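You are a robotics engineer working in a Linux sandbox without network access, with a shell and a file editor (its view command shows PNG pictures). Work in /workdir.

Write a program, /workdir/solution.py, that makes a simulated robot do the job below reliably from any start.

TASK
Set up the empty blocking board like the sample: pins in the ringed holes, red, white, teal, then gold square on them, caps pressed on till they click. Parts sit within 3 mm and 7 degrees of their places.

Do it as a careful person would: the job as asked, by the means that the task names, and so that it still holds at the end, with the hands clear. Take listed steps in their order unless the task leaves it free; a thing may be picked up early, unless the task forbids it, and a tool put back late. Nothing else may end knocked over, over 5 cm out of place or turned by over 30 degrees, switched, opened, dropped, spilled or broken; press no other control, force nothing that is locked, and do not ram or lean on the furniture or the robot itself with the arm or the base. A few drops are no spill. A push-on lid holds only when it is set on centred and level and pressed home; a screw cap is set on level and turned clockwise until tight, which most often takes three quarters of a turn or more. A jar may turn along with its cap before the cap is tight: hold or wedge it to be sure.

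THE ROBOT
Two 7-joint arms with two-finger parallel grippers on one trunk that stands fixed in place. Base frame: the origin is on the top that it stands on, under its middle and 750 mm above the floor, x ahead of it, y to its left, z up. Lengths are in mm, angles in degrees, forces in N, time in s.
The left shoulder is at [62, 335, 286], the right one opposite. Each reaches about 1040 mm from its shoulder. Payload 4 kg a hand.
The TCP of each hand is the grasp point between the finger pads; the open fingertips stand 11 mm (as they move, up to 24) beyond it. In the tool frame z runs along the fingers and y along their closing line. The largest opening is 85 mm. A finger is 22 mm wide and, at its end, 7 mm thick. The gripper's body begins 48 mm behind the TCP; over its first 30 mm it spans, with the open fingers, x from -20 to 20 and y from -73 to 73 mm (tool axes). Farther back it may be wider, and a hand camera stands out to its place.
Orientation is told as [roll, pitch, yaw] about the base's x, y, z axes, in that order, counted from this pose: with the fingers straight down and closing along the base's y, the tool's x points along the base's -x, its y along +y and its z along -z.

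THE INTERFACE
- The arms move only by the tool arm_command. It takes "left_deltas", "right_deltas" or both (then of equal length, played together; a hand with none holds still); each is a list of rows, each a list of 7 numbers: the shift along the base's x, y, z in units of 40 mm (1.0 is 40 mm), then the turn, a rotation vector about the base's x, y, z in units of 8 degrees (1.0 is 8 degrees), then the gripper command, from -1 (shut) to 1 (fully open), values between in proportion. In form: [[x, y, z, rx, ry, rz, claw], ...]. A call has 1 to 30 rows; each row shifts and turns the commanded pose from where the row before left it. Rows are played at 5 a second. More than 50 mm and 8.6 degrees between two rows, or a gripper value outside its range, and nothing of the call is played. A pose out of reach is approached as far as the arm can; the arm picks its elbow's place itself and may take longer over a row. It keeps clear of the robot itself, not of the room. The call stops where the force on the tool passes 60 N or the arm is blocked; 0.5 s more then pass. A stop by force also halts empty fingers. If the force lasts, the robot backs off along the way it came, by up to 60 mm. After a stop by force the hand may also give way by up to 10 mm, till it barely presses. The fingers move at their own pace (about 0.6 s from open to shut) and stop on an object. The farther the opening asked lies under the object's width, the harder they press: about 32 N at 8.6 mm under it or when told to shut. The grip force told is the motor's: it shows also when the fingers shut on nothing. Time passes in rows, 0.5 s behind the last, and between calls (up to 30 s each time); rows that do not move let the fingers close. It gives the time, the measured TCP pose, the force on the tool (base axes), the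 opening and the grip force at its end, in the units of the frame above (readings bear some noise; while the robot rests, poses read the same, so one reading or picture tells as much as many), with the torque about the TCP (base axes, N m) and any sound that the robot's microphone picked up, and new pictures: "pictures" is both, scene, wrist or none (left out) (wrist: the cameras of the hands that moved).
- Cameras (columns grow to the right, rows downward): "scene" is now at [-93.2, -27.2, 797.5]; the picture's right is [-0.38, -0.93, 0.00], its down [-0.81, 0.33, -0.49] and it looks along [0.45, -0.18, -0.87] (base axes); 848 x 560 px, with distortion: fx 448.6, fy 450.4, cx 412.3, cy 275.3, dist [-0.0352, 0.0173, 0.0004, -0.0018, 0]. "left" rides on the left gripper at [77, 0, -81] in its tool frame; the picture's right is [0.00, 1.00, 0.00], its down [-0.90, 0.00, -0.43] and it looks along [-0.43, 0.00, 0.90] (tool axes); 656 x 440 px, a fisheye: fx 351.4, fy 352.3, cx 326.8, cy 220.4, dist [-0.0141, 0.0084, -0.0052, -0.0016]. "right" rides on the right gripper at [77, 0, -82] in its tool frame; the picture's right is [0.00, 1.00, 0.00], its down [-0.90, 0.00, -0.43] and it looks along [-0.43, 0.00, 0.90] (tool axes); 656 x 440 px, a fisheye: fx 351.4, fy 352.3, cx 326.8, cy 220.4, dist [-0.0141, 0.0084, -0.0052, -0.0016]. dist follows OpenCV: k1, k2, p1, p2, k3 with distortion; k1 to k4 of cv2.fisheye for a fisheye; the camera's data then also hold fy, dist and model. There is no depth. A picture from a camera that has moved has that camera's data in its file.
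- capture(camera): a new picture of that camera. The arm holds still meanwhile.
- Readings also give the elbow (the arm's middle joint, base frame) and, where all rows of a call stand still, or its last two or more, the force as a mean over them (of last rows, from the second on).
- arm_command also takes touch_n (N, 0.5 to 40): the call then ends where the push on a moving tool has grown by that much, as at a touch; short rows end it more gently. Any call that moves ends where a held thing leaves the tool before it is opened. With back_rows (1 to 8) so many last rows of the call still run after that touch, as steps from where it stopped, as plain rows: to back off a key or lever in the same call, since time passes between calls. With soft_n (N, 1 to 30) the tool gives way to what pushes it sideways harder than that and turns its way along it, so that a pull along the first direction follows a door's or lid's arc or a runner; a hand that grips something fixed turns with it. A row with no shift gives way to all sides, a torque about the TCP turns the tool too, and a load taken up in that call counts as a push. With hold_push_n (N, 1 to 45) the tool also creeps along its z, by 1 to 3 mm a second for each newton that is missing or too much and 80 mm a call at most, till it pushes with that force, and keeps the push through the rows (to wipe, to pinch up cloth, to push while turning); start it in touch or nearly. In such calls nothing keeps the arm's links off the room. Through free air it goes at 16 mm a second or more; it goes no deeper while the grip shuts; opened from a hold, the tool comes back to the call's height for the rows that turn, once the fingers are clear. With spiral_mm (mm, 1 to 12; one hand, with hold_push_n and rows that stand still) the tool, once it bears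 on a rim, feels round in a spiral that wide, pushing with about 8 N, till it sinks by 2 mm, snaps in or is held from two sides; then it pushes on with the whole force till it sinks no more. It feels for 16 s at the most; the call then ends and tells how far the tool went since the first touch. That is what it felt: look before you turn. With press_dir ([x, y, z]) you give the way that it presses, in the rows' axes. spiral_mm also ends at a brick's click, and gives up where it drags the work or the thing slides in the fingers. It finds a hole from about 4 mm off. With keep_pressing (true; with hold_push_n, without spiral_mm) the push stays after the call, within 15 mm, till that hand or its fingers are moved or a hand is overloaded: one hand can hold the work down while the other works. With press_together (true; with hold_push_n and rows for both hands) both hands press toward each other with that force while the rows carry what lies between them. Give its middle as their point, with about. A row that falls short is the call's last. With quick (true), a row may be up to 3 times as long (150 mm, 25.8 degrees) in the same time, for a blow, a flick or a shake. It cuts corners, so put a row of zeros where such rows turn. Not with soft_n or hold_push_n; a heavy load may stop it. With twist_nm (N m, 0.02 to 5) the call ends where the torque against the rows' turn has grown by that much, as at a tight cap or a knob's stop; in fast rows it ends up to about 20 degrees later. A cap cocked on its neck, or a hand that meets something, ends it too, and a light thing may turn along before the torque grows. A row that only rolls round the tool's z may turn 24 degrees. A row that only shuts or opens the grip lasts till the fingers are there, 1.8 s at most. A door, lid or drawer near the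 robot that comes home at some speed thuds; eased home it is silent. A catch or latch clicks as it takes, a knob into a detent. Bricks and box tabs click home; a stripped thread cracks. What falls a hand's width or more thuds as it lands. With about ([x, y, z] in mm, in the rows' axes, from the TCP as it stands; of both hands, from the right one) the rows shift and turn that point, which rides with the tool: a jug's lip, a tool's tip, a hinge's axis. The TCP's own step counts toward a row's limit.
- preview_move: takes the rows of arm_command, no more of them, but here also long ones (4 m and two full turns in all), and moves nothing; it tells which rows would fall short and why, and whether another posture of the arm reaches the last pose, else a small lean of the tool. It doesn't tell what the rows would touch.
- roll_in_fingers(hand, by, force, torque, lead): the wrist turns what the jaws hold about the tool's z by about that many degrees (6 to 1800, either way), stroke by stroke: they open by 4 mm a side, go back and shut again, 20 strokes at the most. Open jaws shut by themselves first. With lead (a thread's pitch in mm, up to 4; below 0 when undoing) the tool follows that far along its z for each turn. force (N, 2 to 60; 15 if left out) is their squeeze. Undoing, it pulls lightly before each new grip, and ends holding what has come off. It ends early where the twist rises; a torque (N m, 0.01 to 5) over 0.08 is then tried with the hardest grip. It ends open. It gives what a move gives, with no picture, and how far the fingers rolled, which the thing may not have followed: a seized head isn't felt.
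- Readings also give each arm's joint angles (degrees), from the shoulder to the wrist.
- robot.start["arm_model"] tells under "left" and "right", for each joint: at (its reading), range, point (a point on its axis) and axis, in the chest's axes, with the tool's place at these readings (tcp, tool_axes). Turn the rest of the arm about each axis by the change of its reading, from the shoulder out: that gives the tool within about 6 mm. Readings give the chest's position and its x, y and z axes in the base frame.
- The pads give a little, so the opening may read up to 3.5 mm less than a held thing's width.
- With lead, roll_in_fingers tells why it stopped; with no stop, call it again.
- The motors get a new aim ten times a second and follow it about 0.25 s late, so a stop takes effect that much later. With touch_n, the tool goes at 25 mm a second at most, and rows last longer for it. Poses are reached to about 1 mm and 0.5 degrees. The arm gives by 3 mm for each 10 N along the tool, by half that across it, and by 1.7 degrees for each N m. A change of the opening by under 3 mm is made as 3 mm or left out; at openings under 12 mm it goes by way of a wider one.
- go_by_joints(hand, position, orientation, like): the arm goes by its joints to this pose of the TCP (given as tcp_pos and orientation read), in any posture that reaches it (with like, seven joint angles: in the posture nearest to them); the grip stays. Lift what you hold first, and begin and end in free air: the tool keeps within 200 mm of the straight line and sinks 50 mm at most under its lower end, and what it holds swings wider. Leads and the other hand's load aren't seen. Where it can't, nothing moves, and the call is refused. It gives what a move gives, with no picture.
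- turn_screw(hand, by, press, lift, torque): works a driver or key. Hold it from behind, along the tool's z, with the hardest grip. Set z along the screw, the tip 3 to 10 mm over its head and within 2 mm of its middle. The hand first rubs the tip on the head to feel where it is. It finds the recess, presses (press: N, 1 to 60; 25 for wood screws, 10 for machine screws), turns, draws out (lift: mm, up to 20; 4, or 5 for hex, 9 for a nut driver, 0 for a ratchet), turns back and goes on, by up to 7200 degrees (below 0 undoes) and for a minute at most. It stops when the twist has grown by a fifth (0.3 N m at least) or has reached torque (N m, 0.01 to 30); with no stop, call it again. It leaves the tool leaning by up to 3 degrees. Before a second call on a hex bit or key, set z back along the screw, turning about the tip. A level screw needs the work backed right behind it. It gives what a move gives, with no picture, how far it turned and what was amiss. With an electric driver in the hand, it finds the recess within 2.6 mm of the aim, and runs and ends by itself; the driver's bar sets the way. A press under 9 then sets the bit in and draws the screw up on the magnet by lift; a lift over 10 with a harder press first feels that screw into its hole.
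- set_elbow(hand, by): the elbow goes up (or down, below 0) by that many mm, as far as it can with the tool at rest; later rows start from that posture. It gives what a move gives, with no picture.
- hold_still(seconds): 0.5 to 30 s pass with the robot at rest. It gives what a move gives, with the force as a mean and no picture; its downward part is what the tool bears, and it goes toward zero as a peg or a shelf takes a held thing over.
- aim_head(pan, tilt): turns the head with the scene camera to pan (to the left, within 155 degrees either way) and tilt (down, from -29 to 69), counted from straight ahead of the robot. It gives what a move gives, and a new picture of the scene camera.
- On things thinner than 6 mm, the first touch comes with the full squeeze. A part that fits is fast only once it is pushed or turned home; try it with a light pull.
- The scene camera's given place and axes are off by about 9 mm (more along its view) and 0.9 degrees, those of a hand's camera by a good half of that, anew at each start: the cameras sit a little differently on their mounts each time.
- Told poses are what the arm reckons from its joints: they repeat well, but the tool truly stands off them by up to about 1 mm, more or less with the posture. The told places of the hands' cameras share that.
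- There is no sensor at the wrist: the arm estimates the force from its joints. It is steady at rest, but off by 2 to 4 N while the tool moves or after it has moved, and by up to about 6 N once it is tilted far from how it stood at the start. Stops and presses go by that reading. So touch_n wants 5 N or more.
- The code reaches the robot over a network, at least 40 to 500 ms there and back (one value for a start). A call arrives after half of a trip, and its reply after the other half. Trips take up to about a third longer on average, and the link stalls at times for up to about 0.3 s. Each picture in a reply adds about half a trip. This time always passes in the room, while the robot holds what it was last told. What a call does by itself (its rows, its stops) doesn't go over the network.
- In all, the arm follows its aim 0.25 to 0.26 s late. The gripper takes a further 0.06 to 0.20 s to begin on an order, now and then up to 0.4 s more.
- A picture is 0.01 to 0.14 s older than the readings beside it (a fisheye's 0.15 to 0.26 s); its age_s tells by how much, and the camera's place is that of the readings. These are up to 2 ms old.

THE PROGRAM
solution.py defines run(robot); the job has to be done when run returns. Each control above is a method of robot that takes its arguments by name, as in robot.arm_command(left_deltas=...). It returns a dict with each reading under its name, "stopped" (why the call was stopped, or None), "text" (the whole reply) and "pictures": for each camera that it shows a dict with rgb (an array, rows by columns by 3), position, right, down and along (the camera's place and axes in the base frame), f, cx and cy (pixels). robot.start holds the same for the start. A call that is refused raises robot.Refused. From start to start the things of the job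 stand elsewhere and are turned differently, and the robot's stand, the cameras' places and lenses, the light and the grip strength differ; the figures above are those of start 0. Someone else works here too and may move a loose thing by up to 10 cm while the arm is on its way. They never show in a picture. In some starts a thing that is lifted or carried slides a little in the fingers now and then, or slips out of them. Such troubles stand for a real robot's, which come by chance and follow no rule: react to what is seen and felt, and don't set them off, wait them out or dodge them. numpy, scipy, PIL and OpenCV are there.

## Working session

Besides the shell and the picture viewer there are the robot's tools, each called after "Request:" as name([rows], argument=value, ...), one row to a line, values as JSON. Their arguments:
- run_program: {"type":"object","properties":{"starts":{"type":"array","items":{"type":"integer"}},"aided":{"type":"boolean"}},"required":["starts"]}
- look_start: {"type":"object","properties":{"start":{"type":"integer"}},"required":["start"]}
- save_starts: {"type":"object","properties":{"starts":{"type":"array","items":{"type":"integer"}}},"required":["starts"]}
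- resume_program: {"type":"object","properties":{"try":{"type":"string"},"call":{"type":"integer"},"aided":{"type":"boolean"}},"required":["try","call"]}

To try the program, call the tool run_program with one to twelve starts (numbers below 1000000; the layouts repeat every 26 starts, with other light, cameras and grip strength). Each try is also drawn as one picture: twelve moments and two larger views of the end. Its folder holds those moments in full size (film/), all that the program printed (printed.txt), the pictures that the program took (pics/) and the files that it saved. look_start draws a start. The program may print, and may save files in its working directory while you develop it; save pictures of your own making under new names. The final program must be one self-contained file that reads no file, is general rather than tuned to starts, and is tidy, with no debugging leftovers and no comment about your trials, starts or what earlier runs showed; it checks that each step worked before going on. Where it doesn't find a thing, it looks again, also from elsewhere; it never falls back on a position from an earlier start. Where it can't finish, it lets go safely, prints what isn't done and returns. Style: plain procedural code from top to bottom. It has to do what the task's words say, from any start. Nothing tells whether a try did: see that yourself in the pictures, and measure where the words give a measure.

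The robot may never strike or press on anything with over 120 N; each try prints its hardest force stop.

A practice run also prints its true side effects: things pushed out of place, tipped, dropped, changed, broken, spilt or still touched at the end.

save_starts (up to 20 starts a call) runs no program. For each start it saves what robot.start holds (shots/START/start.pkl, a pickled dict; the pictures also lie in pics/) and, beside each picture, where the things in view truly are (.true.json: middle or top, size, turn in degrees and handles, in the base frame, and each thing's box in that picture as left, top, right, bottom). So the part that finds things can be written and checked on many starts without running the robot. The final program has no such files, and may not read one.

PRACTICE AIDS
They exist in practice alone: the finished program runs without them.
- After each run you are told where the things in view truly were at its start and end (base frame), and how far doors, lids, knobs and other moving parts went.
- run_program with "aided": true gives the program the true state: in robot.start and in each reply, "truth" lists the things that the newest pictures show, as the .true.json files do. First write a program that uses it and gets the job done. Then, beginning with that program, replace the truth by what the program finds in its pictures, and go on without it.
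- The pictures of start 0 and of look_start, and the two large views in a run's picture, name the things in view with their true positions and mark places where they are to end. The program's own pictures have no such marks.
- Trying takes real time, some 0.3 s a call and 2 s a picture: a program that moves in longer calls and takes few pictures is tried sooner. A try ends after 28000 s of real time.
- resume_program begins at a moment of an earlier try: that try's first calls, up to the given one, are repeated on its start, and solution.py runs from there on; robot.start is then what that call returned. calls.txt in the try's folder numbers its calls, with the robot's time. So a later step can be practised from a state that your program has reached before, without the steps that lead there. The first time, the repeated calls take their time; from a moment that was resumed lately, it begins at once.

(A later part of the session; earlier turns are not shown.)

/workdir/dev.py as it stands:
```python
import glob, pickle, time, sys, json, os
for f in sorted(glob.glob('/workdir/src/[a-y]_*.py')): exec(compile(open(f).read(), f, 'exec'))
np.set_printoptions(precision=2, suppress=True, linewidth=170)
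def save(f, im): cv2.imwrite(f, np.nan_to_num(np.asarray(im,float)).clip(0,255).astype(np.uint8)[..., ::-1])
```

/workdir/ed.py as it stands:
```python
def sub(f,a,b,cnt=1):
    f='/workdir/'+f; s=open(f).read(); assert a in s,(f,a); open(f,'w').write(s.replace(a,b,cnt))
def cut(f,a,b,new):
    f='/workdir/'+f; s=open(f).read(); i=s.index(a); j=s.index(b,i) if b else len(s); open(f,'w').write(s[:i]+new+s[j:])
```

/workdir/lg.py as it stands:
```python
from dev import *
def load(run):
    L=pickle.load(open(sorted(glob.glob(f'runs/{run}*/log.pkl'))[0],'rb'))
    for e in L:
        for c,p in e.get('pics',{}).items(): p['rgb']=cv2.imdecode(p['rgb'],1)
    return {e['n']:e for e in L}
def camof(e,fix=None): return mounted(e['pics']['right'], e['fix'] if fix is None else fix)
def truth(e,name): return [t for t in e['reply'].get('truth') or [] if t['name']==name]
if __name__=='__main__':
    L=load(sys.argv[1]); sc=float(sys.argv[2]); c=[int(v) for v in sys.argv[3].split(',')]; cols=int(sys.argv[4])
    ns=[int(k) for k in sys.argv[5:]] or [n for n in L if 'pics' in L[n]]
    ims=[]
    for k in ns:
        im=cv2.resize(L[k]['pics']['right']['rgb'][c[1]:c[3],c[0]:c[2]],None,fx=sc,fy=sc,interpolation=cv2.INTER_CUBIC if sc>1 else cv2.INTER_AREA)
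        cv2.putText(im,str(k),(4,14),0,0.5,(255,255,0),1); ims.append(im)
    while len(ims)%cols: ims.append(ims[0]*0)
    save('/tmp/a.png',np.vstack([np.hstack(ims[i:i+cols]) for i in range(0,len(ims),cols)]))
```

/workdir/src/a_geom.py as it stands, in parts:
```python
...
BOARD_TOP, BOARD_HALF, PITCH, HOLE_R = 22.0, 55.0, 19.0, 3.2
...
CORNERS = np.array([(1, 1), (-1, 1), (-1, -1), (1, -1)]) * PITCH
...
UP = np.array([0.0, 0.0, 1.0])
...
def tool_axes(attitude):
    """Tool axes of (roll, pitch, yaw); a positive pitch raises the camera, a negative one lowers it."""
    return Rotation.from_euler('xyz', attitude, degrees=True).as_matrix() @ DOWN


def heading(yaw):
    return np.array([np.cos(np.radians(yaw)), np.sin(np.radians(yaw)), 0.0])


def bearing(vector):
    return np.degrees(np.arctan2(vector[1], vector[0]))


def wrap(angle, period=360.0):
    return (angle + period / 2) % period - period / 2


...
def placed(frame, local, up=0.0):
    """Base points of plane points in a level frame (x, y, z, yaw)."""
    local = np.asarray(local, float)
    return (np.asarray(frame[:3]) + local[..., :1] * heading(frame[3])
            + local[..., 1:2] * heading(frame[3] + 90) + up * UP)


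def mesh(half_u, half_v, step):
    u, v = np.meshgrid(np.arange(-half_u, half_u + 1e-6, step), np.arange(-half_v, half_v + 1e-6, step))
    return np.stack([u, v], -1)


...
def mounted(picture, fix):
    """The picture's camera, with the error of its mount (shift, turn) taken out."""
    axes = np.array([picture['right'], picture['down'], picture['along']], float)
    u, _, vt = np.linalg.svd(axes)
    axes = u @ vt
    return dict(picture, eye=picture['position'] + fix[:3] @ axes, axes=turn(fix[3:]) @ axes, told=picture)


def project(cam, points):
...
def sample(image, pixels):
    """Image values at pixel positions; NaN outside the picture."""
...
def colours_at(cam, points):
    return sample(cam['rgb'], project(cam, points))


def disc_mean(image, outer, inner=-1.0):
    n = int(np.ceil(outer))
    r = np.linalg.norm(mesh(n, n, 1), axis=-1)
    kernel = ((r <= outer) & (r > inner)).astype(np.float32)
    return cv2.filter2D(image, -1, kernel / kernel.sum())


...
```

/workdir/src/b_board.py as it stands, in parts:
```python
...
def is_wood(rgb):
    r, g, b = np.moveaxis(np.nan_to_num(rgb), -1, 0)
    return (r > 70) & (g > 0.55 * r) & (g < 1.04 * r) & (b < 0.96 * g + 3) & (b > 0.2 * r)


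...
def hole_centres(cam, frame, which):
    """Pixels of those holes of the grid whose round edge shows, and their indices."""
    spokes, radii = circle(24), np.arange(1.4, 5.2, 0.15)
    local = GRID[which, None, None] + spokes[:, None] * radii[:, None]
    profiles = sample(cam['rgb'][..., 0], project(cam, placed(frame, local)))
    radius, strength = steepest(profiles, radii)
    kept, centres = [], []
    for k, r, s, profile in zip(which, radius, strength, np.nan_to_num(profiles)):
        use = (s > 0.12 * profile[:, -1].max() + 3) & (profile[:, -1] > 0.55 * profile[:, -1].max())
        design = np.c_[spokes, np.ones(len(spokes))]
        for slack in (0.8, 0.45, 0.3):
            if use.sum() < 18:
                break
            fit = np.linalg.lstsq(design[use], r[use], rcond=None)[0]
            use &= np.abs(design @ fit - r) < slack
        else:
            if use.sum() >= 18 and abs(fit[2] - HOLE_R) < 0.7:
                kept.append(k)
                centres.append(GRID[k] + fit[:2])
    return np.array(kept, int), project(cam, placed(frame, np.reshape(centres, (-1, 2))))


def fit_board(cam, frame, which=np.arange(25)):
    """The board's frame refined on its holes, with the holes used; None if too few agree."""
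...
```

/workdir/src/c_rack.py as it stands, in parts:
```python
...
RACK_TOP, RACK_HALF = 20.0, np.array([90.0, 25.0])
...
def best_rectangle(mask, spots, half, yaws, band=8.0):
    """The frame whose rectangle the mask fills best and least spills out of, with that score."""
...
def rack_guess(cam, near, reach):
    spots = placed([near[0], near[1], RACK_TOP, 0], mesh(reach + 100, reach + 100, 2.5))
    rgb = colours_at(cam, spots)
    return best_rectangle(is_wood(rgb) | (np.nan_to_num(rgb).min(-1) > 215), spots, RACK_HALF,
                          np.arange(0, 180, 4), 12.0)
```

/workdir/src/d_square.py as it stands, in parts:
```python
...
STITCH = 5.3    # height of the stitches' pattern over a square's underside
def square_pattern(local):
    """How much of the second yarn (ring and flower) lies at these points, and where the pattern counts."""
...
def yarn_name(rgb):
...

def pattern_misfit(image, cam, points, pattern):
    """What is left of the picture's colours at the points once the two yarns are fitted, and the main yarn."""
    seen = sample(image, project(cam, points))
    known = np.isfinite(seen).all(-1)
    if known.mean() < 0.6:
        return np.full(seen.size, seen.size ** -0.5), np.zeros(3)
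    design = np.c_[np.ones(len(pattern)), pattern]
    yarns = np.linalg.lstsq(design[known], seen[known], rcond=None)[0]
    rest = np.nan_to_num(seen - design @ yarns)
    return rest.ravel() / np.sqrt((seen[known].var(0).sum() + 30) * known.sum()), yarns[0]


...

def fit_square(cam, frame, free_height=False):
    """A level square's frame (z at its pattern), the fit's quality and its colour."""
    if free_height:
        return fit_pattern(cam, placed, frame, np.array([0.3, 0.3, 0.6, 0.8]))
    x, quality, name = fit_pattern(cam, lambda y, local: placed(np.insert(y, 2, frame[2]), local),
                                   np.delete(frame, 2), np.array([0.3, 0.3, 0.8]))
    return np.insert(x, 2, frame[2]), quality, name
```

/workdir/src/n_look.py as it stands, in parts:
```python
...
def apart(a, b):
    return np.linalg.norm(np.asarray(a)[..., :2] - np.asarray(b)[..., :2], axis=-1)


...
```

View /tmp/a.png

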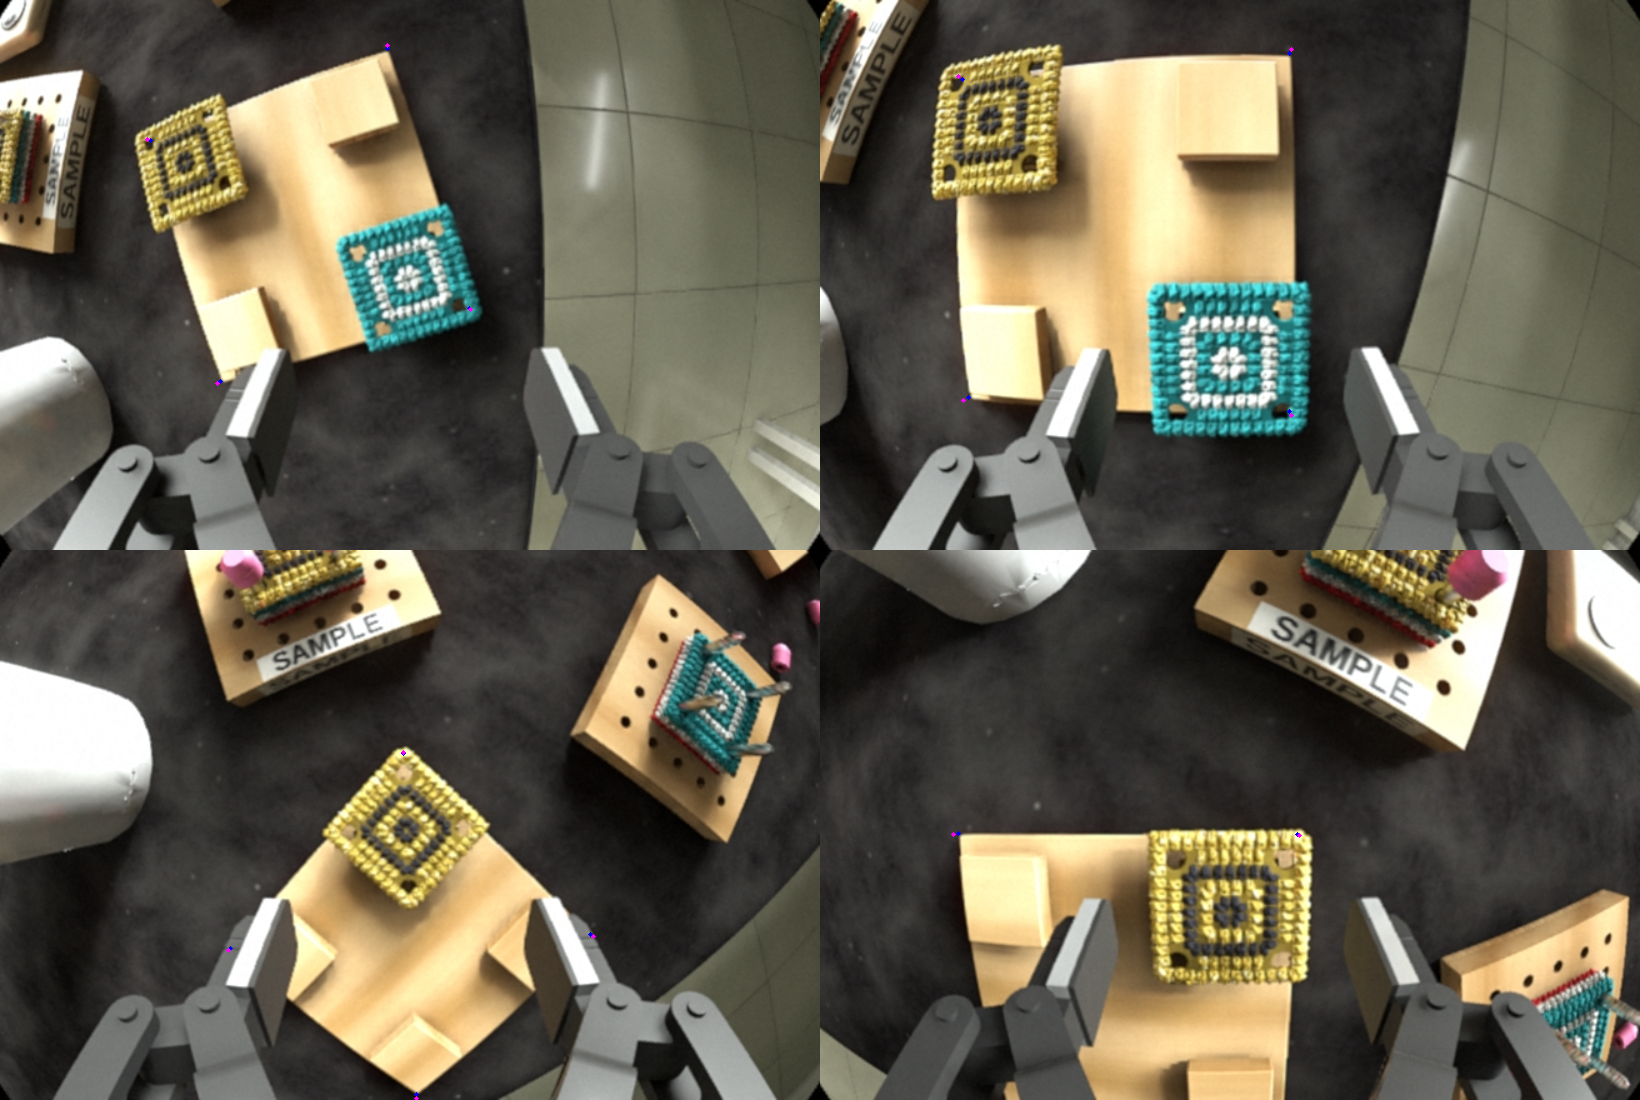

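```bash
cd /workdir && cp -r src old/src_v1 && python3 - <<'E'
from ed import *
sub('src/a_geom.py','''def disc_mean(''','''def hidden_by_hand(cam, pixels):
    """Whether the fingers may cover these pixels of the hand camera."""
    spread = 1.2 * pixels[..., 1] + 2 * cam['opening'] - 260
    return (pixels[..., 1] > 235) & (np.abs(pixels[..., 0] - cam['cx']) < spread + 25)


def tone_curves(cam):
    """Curves for the three colours that give the table, as this picture shows it, one fixed grey."""
    pixels = project(cam, placed([430, -150, 0, 0], mesh(180, 250, 6)))
    rgb = sample(cam['rgb'], pixels)
    rgb = rgb[np.isfinite(rgb[..., 0]) & ((cam['model'] != 'fisheye') | (pixels[..., 1] < 235))]
    low, high = np.percentile(rgb.sum(1), [10, 40])
    table = rgb[(rgb.sum(1) >= low) & (rgb.sum(1) <= high)].mean(0)
    gains = TABLE_GREY / table * table[1] / TABLE_GREY[1]
    gamma = np.log(TABLE_GREY[1] / 255) / np.log(table[1] / 255)
    levels = np.stack([np.interp(np.arange(256), [0, 170, 255], [0, min(170 * gain, 240), 255]) for gain in gains], -1)
    return np.round(255 * (levels / 255) ** gamma).astype(np.uint8)[None]


def toned(picture, curves):
    return dict(picture, rgb=cv2.LUT(np.ascontiguousarray(picture['rgb'], np.uint8), curves))


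def disc_mean(''')
sub('src/a_geom.py','S = {}\n','TABLE_GREY = np.array([55.0, 51.0, 49.0])\nS = {}\n')
sub('lg.py',"def camof(e,fix=None): return mounted(e['pics']['right'], e['fix'] if fix is None else fix)","""def camof(e,fix=None): return mounted(dict(toned(e['pics']['right'],e['tones']),opening=e['reply'].get('right_gripper_width',30)), e['fix'] if fix is None else fix)""")
sub('lg.py',"    return {e['n']:e for e in L}","""    first=[e for e in L if 'pics' in e][0]; tones=tone_curves(mounted(first['pics']['right'],np.zeros(6)))
    for e in L: e['tones']=tones
    return {e['n']:e for e in L}""")
E
python3 - <<'E'
from lg import *
ims=[]
for r in ('012_start1','012_start3','013_start2','013_start4','013_start5','013_start6','013_start7','013_start8'):
    L=load(r); e=[e for e in L.values() if 'pics' in e][0]; fix=L[max(L)]['fix']
    cam=camof(e,fix)
    ims.append(cv2.resize(cam['rgb'][60:330,40:640],None,fx=0.66,fy=0.66,interpolation=cv2.INTER_AREA))
    t=truth(e,'pin rack')[0]; b=truth(e,'blocking board')[0]
    w=colours_at(cam,placed([*b['centre'][:2],22,b['yaw']],[(9,9),(48,0),(-48,0),(0,48),(0,-48)]))
    tb=colours_at(cam,placed([b['centre'][0]+110,b['centre'][1]-10,0,0],mesh(25,25,2))).reshape(-1,3)
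    print(r,w.mean(0).round(),w.min(0).round(),'table',np.percentile(tb,[20,70],axis=0).round().tolist(),[colours_at(cam,np.array(c['centre'])).round().tolist() for c in truth(e,'pin cap')][:3])
save('/tmp/a.png',np.vstack([np.hstack(ims[:4]),np.hstack(ims[4:])]))
E
```

```text
Traceback (most recent call last):
  File "<stdin>", line 7, in <module>
IndexError: list index out of range
```

View /tmp/a.png

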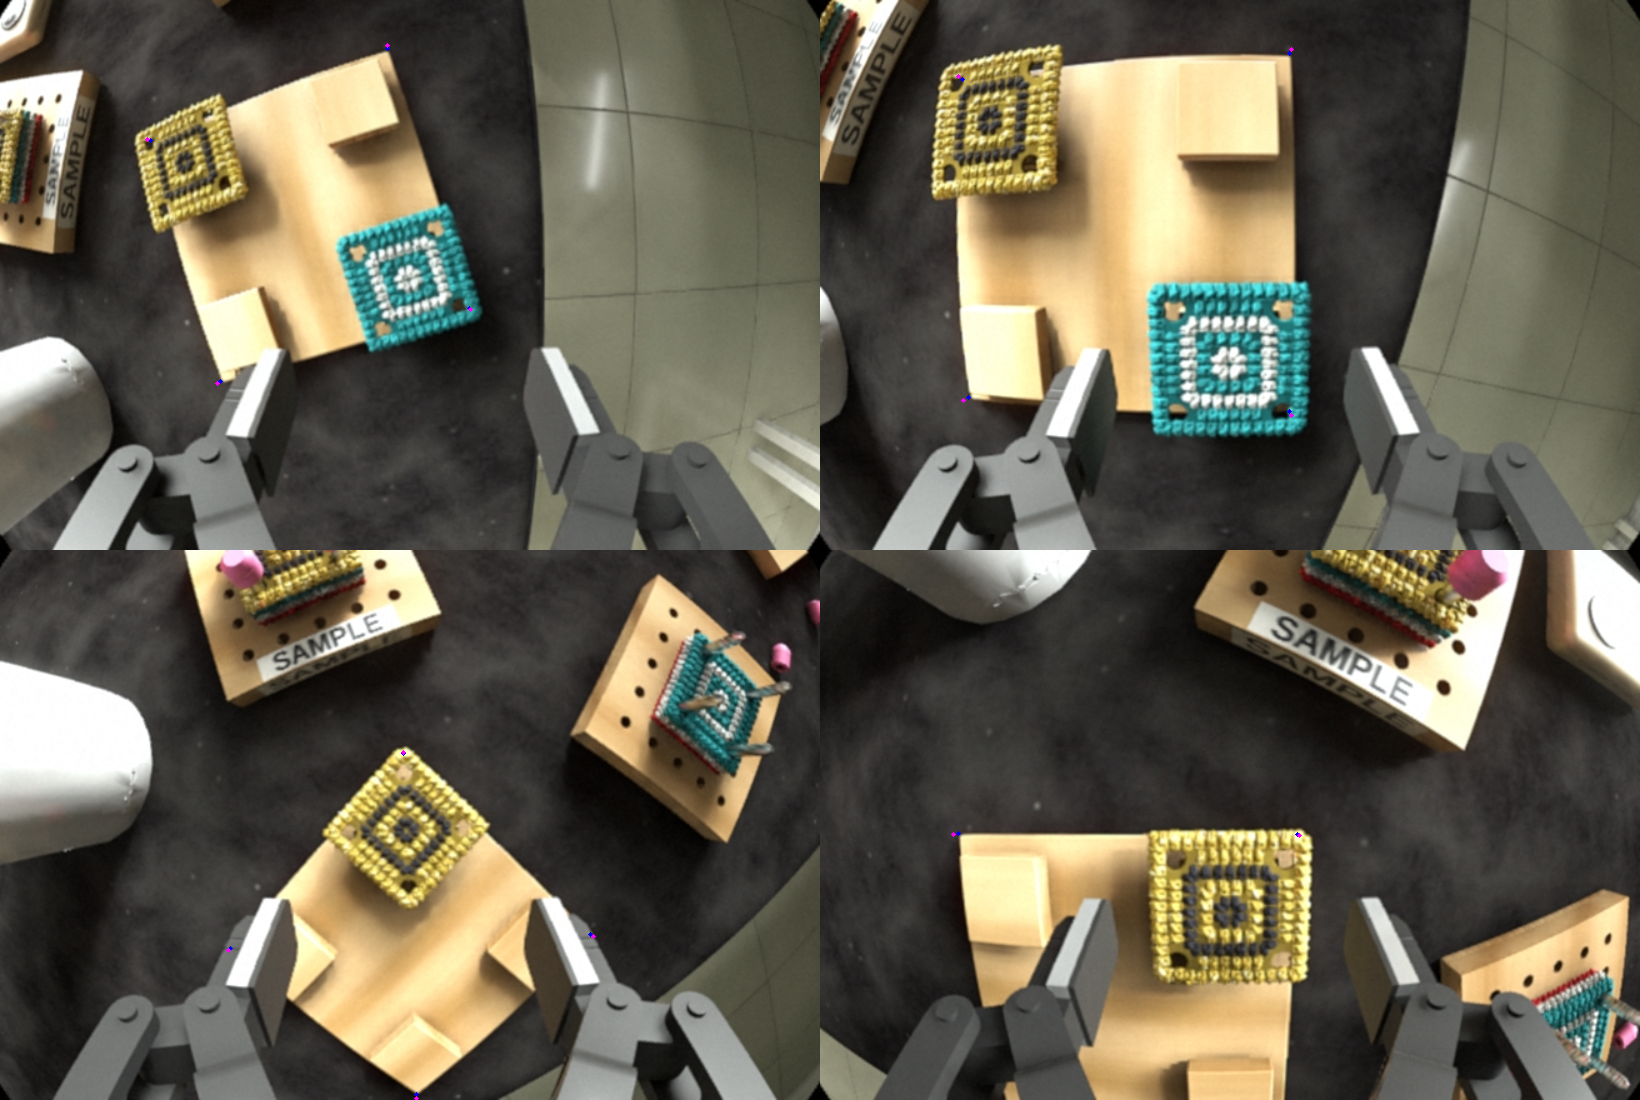

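```bash
cd /workdir && python3 - <<'E'
from lg import *
ims=[]
for r in ('012_start1','012_start3','013_start2','013_start4','013_start5','013_start6','013_start7','013_start8'):
    L=load(r); e=[e for e in L.values() if 'pics' in e][0]; fix=L[max(L)]['fix']
    cam=camof(e,fix)
    ims.append(cv2.resize(cam['rgb'][60:330,40:640],None,fx=0.6,fy=0.6,interpolation=cv2.INTER_AREA))
    b=truth(e,'blocking board')[0]
    w=colours_at(cam,placed([*b['centre'][:2],22,b['yaw']],[(9,9),(48,0),(-48,0),(0,48),(0,-48)]))
    tb=colours_at(cam,placed([b['centre'][0]+110,b['centre'][1]-10,0,0],mesh(25,25,2))).reshape(-1,3)
    print(r,w.mean(0).round(),w.min(0).round(),'table',np.percentile(tb,[20,70],axis=0).round().tolist(),[colours_at(cam,np.array(c['centre'])).round().astype(int).tolist() for c in truth(e,'pin cap')][:3])
save('/tmp/a.png',np.vstack([np.hstack(ims[:4]),np.hstack(ims[4:])]))
E
```

```text
012_start1 [231. 194. 149.] [222. 185. 138.] table [[57.0, 55.0, 53.0], [64.0, 62.0, 60.0]] [[249, 174, 211], [239, 155, 193], [-9223372036854775808, -9223372036854775808, -9223372036854775808]]
012_start3 [245. 222. 156.] [242. 213. 144.] table [[58.0, 55.0, 54.0], [66.0, 62.0, 59.0]] [[227, 150, 185], [-9223372036854775808, -9223372036854775808, -9223372036854775808], [61, 61, 58]]
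013_start2 [251. 215. 154.] [246. 200. 135.] table [[53.0, 50.0, 49.0], [163.0, 166.0, 144.0]] [[255, 205, 244], [253, 190, 226], [253, 156, 200]]
013_start4 [254. 247. 185.] [254. 234. 168.] table [[48.0, 44.0, 43.0], [61.0, 58.0, 56.0]] [[255, 193, 231], [255, 200, 236], [255, 248, 255]]
013_start5 [254. 254. 225.] [252. 254. 213.] table [[61.0, 57.0, 54.0], [75.0, 70.0, 67.0]] [[255, 208, 235], [245, 158, 199], [54, 50, 44]]
013_start6 [254. 252. 180.] [253. 247. 162.] table [[53.0, 49.0, 48.0], [65.0, 60.0, 58.0]] [[255, 229, 252], [255, 176, 229], [255, 247, 255]]
013_start7 [242. 209. 152.] [233. 196. 138.] table [[58.0, 56.0, 54.0], [69.0, 66.0, 64.0]] [[249, 167, 208], [233, 150, 188], [229, 136, 173]]
013_start8 [252. 239. 189.] [252. 226. 166.] table [[55.0, 50.0, 47.0], [64.0, 60.0, 57.0]] [[252, 180, 225], [252, 174, 215], [156, 77, 101]]<stdin>:10: RuntimeWarning: invalid value encountered in cast
```

View /tmp/a.png

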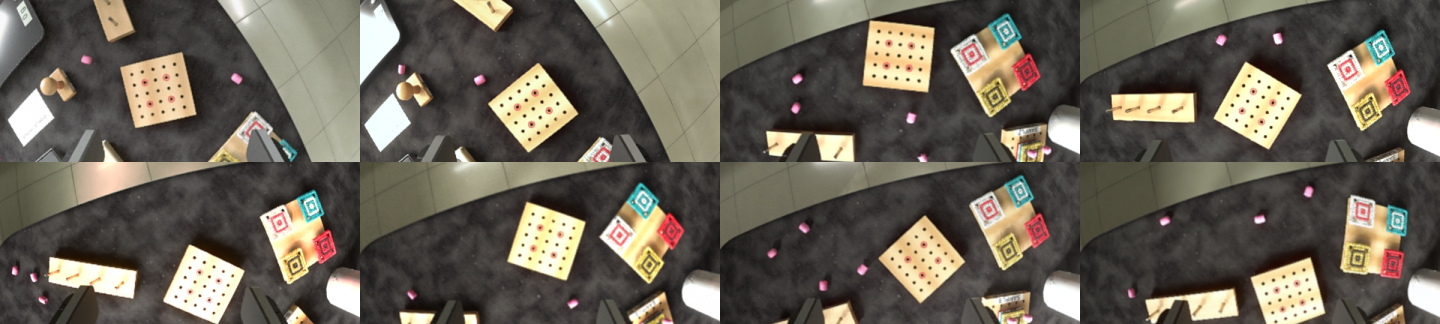

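```bash
cd /workdir && python3 - <<'E'
from ed import *
sub('src/b_board.py',"return (r > 70) & (g > 0.55 * r) & (g < 1.04 * r) & (b < 0.96 * g + 3) & (b > 0.2 * r)",
"return (r > 100) & (g > 0.55 * r) & (g < 1.03 * r) & ((b < 0.92 * g) | (g > 225)) & (b > 0.2 * r)")
sub('src/c_rack.py','''    rgb = colours_at(cam, spots)
    return best_rectangle(is_wood(rgb) | (np.nan_to_num(rgb).min(-1) > 215), spots, RACK_HALF,
                          np.arange(0, 180, 4), 12.0)''','''    return best_rectangle(is_wood(colours_at(cam, spots)), spots, RACK_HALF, np.arange(0, 180, 4), 12.0)''')
sub('src/b_board.py',"abs(fit[2] - HOLE_R) < 0.7","-1.1 < fit[2] - HOLE_R < 0.7")
open('src/c_rack.py','a').write('''

# ---------------------------------------------------------------- the pins

PIN_R, PIN_LENGTH, PIN_IN_RACK, PIN_FOOT = 3.0, 64.0, 4.0, 6.0
PIN_TOP = PIN_FOOT + PIN_LENGTH


def edge_strength(cam, points, normals):
    """How much the colour changes across an outline at these points, up to 1."""
    change = colours_at(cam, points + 0.5 * normals) - colours_at(cam, points - 0.5 * normals)
    return np.tanh(np.nan_to_num(np.linalg.norm(change, axis=-1)) / 80)


def pin_foot(cam, foot, forward):
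    """Where the foot of a hanging pin shows, at the height at which it is expected; None if it doesn't."""
    side = np.cross(UP, forward)
    shifts = placed(np.r_[0, 0, 0, bearing(forward)], mesh(8, 2.5, 0.125))[..., None, :]
    arc = np.array([heading(bearing(forward) + a) for a in np.linspace(-60, 60, 9)])
    flanks = np.repeat([side, -side], 6, axis=0)
    heights = np.tile(np.arange(1.0, 13.0, 2.0), 2)[:, None] * UP
    end = edge_strength(cam, foot + shifts + PIN_R * arc, arc).mean(-1)
    sides = edge_strength(cam, foot + shifts + PIN_R * flanks + heights, flanks).mean(-1)
    score = cv2.GaussianBlur(np.sqrt(end * sides), (0, 0), 1.5) - 0.02 * np.linalg.norm(shifts[..., 0, :], axis=-1)
    at = np.unravel_index(score.argmax(), score.shape)
    return (foot + shifts[at][0], score[at]) if score[at] > 0.25 else None
''')
E
python3 - <<'E'
from lg import *
for r in ('011_start3','012_start1','012_start3','013_start2','013_start4','013_start6','013_start7','013_start8'):
    L=load(r); print(r)
    for n,e in L.items():
        if 'pics' in e and e['state'].get('held')=='pin' and e['who'][-2]=='set_pin':
            cam=camof(e); yaw=bearing(e['axes'][:,1])-90; hd=np.array([heading(yaw),heading(yaw+90)])
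            pt=e['state']['point']*[1,0,1]; foot=e['at']+e['axes']@pt
            t0=time.time(); f=pin_foot(cam,foot,heading(yaw)); dt=time.time()-t0
            fit=fit_board(cam,e['state']['board'])
            out=''
            if n+2 in L and 'feel' in L[n+2]['who'] and f:
                p=(f[0]-e['at'])@e['axes']; e2=L[n+2]['reply']; 
                if n+3 in L:
                    at=np.array(e2['right_tcp_pos']); ax=tool_axes(e2['right_orientation']); ft=at+ax@p
                    holes=placed(fit[0],CORNERS); h=holes[apart(holes,ft).argmin()]
                    e1=L[n+1]['reply']; ft1=np.array(e1['right_tcp_pos'])+tool_axes(e1['right_orientation'])@p
                    out=f"hover err {hd@(ft1-h)} end err {hd@(ft-h)} {'MISS' if at[2]>80 else ''}"
            print(' ',n,None if f is None else (hd@(f[0]-foot),round(float(f[1]),2)),len(fit[1]) if fit else None,out)
print(dt)
E
```

```text
011_start3
  32 (array([-0.  ,  1.12]), 0.42) 25 hover err [0.07 1.49] end err [0.4  0.87] 
  45 (array([-0.75,  1.38]), 0.46) 24 hover err [-0.81  1.51] end err [-0.86  1.72] MISS
  50 (array([0.  , 0.87]), 0.42) 24 hover err [-0.03  0.  ] end err [0.21 0.52] MISS
  55 (array([-1.63,  1.37]), 0.43) 24 hover err [-2.07  1.44] end err [-2.    1.53] MISS
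  60 (array([-0.75,  1.  ]), 0.44) 24 hover err [-0.57  1.11] end err [-0.73  1.42] MISS
  65 (array([-0.88,  1.25]), 0.45) 24 hover err [-0.89  1.64] end err [-0.37  1.74] MISS
  70 (array([-0.5 ,  1.25]), 0.42) 24 
012_start1
  31 (array([ 0.12, -0.  ]), 0.45) 25 hover err [0.52 0.46] end err [0.74 0.33] 
  44 (array([ 0.25, -0.13]), 0.43) 24 hover err [ 0.09 -0.01] end err [0.33 0.19] 
  57 (array([0., 0.]), 0.42) 22 hover err [0.21 0.47] end err [0.24 0.34] 
  70 (array([0., 0.]), 0.45) 21 hover err [ 0.39 -0.47] end err [-0.09 -0.3 ] 
012_start3
  31 (array([2., 1.]), 0.44) 25 hover err [1.98 0.68] end err [1.72 0.65] 
  44 (array([0.5 , 0.88]), 0.46) 24 hover err [0.52 1.  ] end err [0.41 0.59] 
  57 (array([1.12, 1.  ]), 0.46) 22 hover err [1.53 0.78] end err [1.08 0.65] 
  70 (array([-0.13,  0.5 ]), 0.44) 21 hover err [ 0.51 -0.53] end err [ 0.39 -0.42] 
013_start2
  31 (array([ 0.37, -0.5 ]), 0.46) 25 hover err [ 0.84 -0.35] end err [-0.02 -0.39] 
  44 (array([-0.12, -0.63]), 0.5) 24 hover err [-0.08 -1.56] end err [-0.18 -1.73] MISS
  58 (array([ 0.38, -0.38]), 0.49) None 
  66 (array([ 0.5 , -0.75]), 0.44) 22 hover err [ 0.31 -1.13] end err [ 0.69 -1.35] MISS
  80 (array([ 0.5 , -0.37]), 0.49) None 
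  88 (array([ 0.88, -0.63]), 0.44) 21 hover err [ 0.49 -1.01] end err [ 0.1  -1.48] MISS
013_start4
  31 (array([1.75, 0.  ]), 0.4) 25 hover err [ 1.98 -0.3 ] end err [ 1.83 -0.17] 
  44 (array([0., 0.]), 0.48) 24 hover err [-0.27 -1.01] end err [-0.08 -1.69] MISS
  59 (array([-0.75, -0.38]), 0.56) None 
  67 (array([1.  , 0.37]), 0.5) 23 hover err [0.82 0.13] end err [0.68 0.21] 
  80 (array([1.25, 0.25]), 0.47) 22 hover err [1.55 0.14] end err [ 1.31 -0.07] 
013_start6
  40 (array([1.5 , 0.87]), 0.49) 24 hover err [1.04 1.08] end err [1.82 0.81] 
  53 (array([2.75, 1.12]), 0.45) 23 hover err [2.39 0.89] end err [2.67 0.59] 
  66 (array([3.25, 1.25]), 0.45) 22 hover err [3.12 0.97] end err [3.13 0.24] 
  79 (array([2.5 , 0.88]), 0.45) 21 
  82 (array([-0.75,  0.25]), 0.46) 21 
  85 (array([-0.63,  0.12]), 0.45) 21 
  88 (array([2.25, 1.12]), 0.47) 21 
  91 (array([2.13, 0.75]), 0.47) 21 
  94 (array([2.25, 1.  ]), 0.46) 21 
013_start7
  34 (array([-0.25,  0.25]), 0.42) 25 hover err [-0.01 -0.26] end err [-0.25 -0.19] 
  47 (array([0.12, 0.25]), 0.43) 24 hover err [-0.26 -0.8 ] end err [-0.09 -0.39] 
  60 (array([-0.12,  0.37]), 0.44) 22 hover err [-0.65  0.28] end err [-0.24  0.11] 
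  73 (array([-0.25,  0.25]), 0.45) 21 hover err [0.41 0.22] end err [0.18 0.02] 
013_start8
  37 (array([-0.25, -0.75]), 0.43) 25 hover err [-0.07 -0.44] end err [ 0.45 -0.14] 
  50 (array([-1.25, -0.63]), 0.45) 24 hover err [-0.9  -0.78] end err [-1.03 -0.45] 
  63 (array([-0.75, -1.13]), 0.49) 22 hover err [-0.55 -0.74] end err [-0.71 -0.61] 
  76 (array([ 0.87, -0.63]), 0.44) 21 hover err [ 0.63 -1.29] end err [ 1.37 -0.86] MISS
0.0266265869140625
```

```bash
cd /workdir && python3 - <<'E'
from ed import *
cut('src/d_square.py','def pattern_misfit','def fit_square','''def pattern_misfit(image, cam, points, local, pattern):
    """What is left of the picture's colours at the points once yarns and shade are fitted, and the main yarn."""
    seen = sample(image, project(cam, points))
    known = np.isfinite(seen).all(-1)
    if known.mean() < 0.6:
        return np.full(seen.size, seen.size ** -0.5), np.zeros(3)
    yarns = np.c_[np.ones(len(pattern)), pattern]
    tones = np.linalg.lstsq(yarns[known], seen[known], rcond=None)[0]
    model = yarns @ tones
    near = np.exp(-0.5 * (np.arange(-25, 26)[:, None] - np.arange(-25, 26)) ** 2 / 6.0 ** 2)
    sums = np.zeros((2, 51, 51))
    sums[:, local[:, 0], local[:, 1]] = np.nan_to_num([(seen * model).sum(-1), (model * model).sum(-1) * known])
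    lit, plain = (near @ sums @ near)[:, local[:, 0], local[:, 1]]
    evened = seen * (plain / (lit + 1e-6))[:, None]
    tones = np.linalg.lstsq(yarns[known], evened[known], rcond=None)[0]
    rest = np.nan_to_num(evened - yarns @ tones)
    return rest.ravel() / np.sqrt((evened[known].var(0).sum() + 30) * known.sum()), tones[0]


def fit_pattern(cam, points_of, start, steps):
    """Fit a square's pose; points_of(x, local) places its pattern. Gives x, the fit's quality and the colour."""
    local = mesh(25, 25, 1.0).reshape(-1, 2)
    pattern, counts = square_pattern(local)
    local, pattern = local[counts], pattern[counts]
    cells = np.round(local + 25).astype(int)
    x = np.array(start, float)
    scale = cam['f'] / np.linalg.norm(points_of(x, local).mean(0) - cam['eye'])
    for blur in (1.8, 0.9):
        image = cv2.GaussianBlur(cam['rgb'].astype(np.float32), (0, 0), blur * scale)
        for _ in range(12):
            def misfit(y):
                return pattern_misfit(image, cam, points_of(y, local), cells, pattern)[0]
            slopes = np.array([misfit(x + d) - misfit(x - d) for d in np.diag(steps)]).T / 2
            change = np.clip(np.linalg.lstsq(slopes, -misfit(x), rcond=1e-4)[0], -5, 5)
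            x += change * steps
            if np.abs(change).max() < 0.05:
                break
    rest, yarn = pattern_misfit(image, cam, points_of(x, local), cells, pattern)
    return x, 1 - rest @ rest, yarn_name(yarn)


''')
sub('src/d_square.py','def pattern_misfit(image, cam, points, local, pattern)','def pattern_misfit(image, cam, points, cells, pattern)')
sub('src/d_square.py','sums[:, local[:, 0], local[:, 1]]','sums[:, cells[:, 0], cells[:, 1]]')
sub('src/d_square.py','near)[:, local[:, 0], local[:, 1]]','near)[:, cells[:, 0], cells[:, 1]]')
open('src/d_square.py','a').write('''

def tilted(x, local):
    """Base points of plane points in a frame (x, y, z, yaw) that is tipped forward by x[4] and sideways by x[5]."""
    axes = Rotation.from_euler('xyz', [x[5] if len(x) > 5 else 0.0, x[4], x[3]], degrees=True).as_matrix()
    return x[:3] + local @ axes[:, :2].T
''')
E
cat > tsq.py <<'E'
from lg import *
for r in ('012_start1','012_start3','013_start2','013_start4','013_start7','013_start8'):
    L=load(r); print(r)
    for n,e in L.items():
        if 'pics' in e and e['state'].get('held')=='square' and e['who'][-2]=='lay_square' and n<147:
            cam=camof(e); yaw=bearing(e['axes'][:,1])-90; hd=np.array([heading(yaw),heading(yaw+90),UP])
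            mid=e['at']+e['axes']@e['state']['point']+STITCH*UP
            t0=time.time()
            x,q,name=fit_pattern(cam,tilted,np.r_[mid,yaw,0],np.array([.3,.3,.6,.8,2]))
            dt=time.time()-t0
            x2,q2,_=fit_square(cam,np.r_[mid+UP,yaw])
            t=min(truth(e,'granny square'),key=lambda t:np.linalg.norm(t['centre']-mid))
            b=truth(e,'blocking board')[0]; fb=fit_board(cam,e['state']['board'])
            off=(fb[0][:3]-np.array(b['centre']))*[1,1,0] if fb else np.zeros(3)
            tr=hd@(t['centre']+off+2.3*UP-mid)
            print(' ',n,name,'fit',hd@(x[:3]-mid),'yaw %.1f tilt %.1f q %.2f'%(x[3]-yaw,x[4],q),'| level',(hd@(x2[:3]-mid))[:2],'%.1f %.2f'%(x2[3]-yaw,q2),'| true',tr,'%.1f'%wrap(t['yaw']-yaw,90),t['tilt'])
print(dt)
E
python3 tsq.py
```

```text
012_start1
  95 red fit [1.29 0.39 0.94] yaw -1.2 tilt -1.0 q 0.74 | level [1.28 0.39] -1.1 0.74 | true [ 0.58 -0.02  1.8 ] 0.2 5
  111 white fit [0.98 0.61 0.32] yaw -1.3 tilt -1.9 q 0.68 | level [0.67 0.58] -1.2 0.68 | true [0.2  0.77 0.8 ] 0.1 4
  127 teal fit [ 0.88 -0.59 -0.01] yaw 1.4 tilt -2.4 q 0.75 | level [ 0.4  -0.58] 1.2 0.74 | true [ 0.29 -0.9   0.9 ] 0.3 2
  144 gold fit [ 0.18 -0.72  1.47] yaw 1.6 tilt -2.2 q 0.76 | level [ 0.41 -0.71] 1.7 0.76 | true [-0.42 -1.01  3.4 ] 0.4 8
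012_start3
  89 red fit [ 0.74 -1.15  0.89] yaw 1.0 tilt -1.5 q 0.78 | level [ 0.76 -1.14] 1.0 0.78 | true [ 1.27 -1.79  1.59] -0.5 5
  114 white fit [1.49 0.59 0.52] yaw -0.3 tilt -2.2 q 0.75 | level [1.38 0.58] -0.4 0.75 | true [0.68 0.21 1.6 ] -0.5 3
  130 teal fit [0.84 0.27 0.85] yaw 0.3 tilt -1.4 q 0.78 | level [0.85 0.29] 0.1 0.78 | true [-0.36  0.22  0.89] -0.2 2
  146 gold fit [1.73 0.7  0.81] yaw 1.0 tilt -1.3 q 0.75 | level [1.71 0.7 ] 1.0 0.75 | true [1.37 0.63 2.4 ] 0.8 5
013_start2
  107 red fit [-0.66 -0.9   0.67] yaw -0.1 tilt -0.0 q 0.75 | level [-0.72 -0.92] -0.0 0.75 | true [-1.18 -0.7   1.61] 0.1 4
  123 white fit [-0.71  1.55 -0.22] yaw -0.9 tilt -1.4 q 0.55 | level [-1.11  1.46] -1.1 0.55 | true [-0.45  0.77  2.01] -0.1 7
  139 teal fit [ 0.62 -0.37 -2.55] yaw 0.6 tilt -2.3 q 0.53 | level [-0.56 -0.5 ] 0.3 0.51 | true [0.88 0.12 0.79] 0.2 5
013_start4
  113 red fit [ 3.13 -0.65 -0.16] yaw -4.5 tilt -1.9 q 0.77 | level [ 2.74 -0.63] -4.5 0.77 | true [ 1.37 -0.76  1.2 ] -3.8 4
  124 red fit [ 2.72 -0.3   0.25] yaw -4.3 tilt -2.1 q 0.76 | level [ 2.48 -0.29] -4.3 0.76 | true [ 2.21 -0.01  2.  ] -3.3 4
  129 red fit [ 2.43 -0.57 -0.12] yaw -3.5 tilt 4.0 q 0.75 | level [ 1.83 -0.54] -3.6 0.72 | true [ 1.1  -0.21  0.61] -3.3 4
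  134 red fit [ 2.99 -0.43 -0.01] yaw -4.0 tilt -3.1 q 0.77 | level [ 2.67 -0.41] -4.0 0.77 | true [ 2.44 -0.21  1.91] -3.3 5
  139 red fit [ 2.16 -0.44 -0.86] yaw -1.8 tilt -3.7 q 0.76 | level [ 1.58 -0.41] -1.8 0.75 | true [ 1.3  -0.34  0.79] -1.3 4
  144 red fit [ 2.39 -0.28 -1.32] yaw -1.9 tilt -4.3 q 0.77 | level [ 1.68 -0.23] -1.9 0.76 | true [ 1.8  -0.57  0.8 ] -1.4 4
013_start7
  92 red fit [ 0.51 -0.58 -3.5 ] yaw -0.2 tilt 8.4 q 0.78 | level [ 0.62 -0.61] 0.2 0.73 | true [ 0.26 -0.49 -3.38] 0.2 0
  108 white fit [ 1.33  0.8  -0.81] yaw -1.3 tilt 0.3 q 0.61 | level [-0.12  0.76] -1.5 0.60 | true [0.97 0.9  1.2 ] 0.1 3
  124 teal fit [-0.28  0.89  1.27] yaw -1.0 tilt 1.0 q 0.83 | level [-0.22  0.89] -1.0 0.83 | true [0.74 0.38 0.99] 0.1 3
  140 gold fit [ 0.14  1.03 -0.78] yaw 0.2 tilt -0.9 q 0.76 | level [-0.46  1.  ] 0.2 0.76 | true [ 0.14 -0.1   0.6 ] 0.0 1
013_start8
  92 red fit [-0.6  -0.1  -1.83] yaw -0.3 tilt -0.5 q 0.58 | level [-1.26 -0.25] -0.4 0.57 | true [-1.09  0.96  1.  ] -0.3 4
  103 red fit [-0.78 -0.01 -2.04] yaw -0.7 tilt -1.4 q 0.58 | level [-1.47 -0.18] -0.7 0.57 | true [-1.29 -0.82  1.  ] -0.2 4
0.22434353828430176
```

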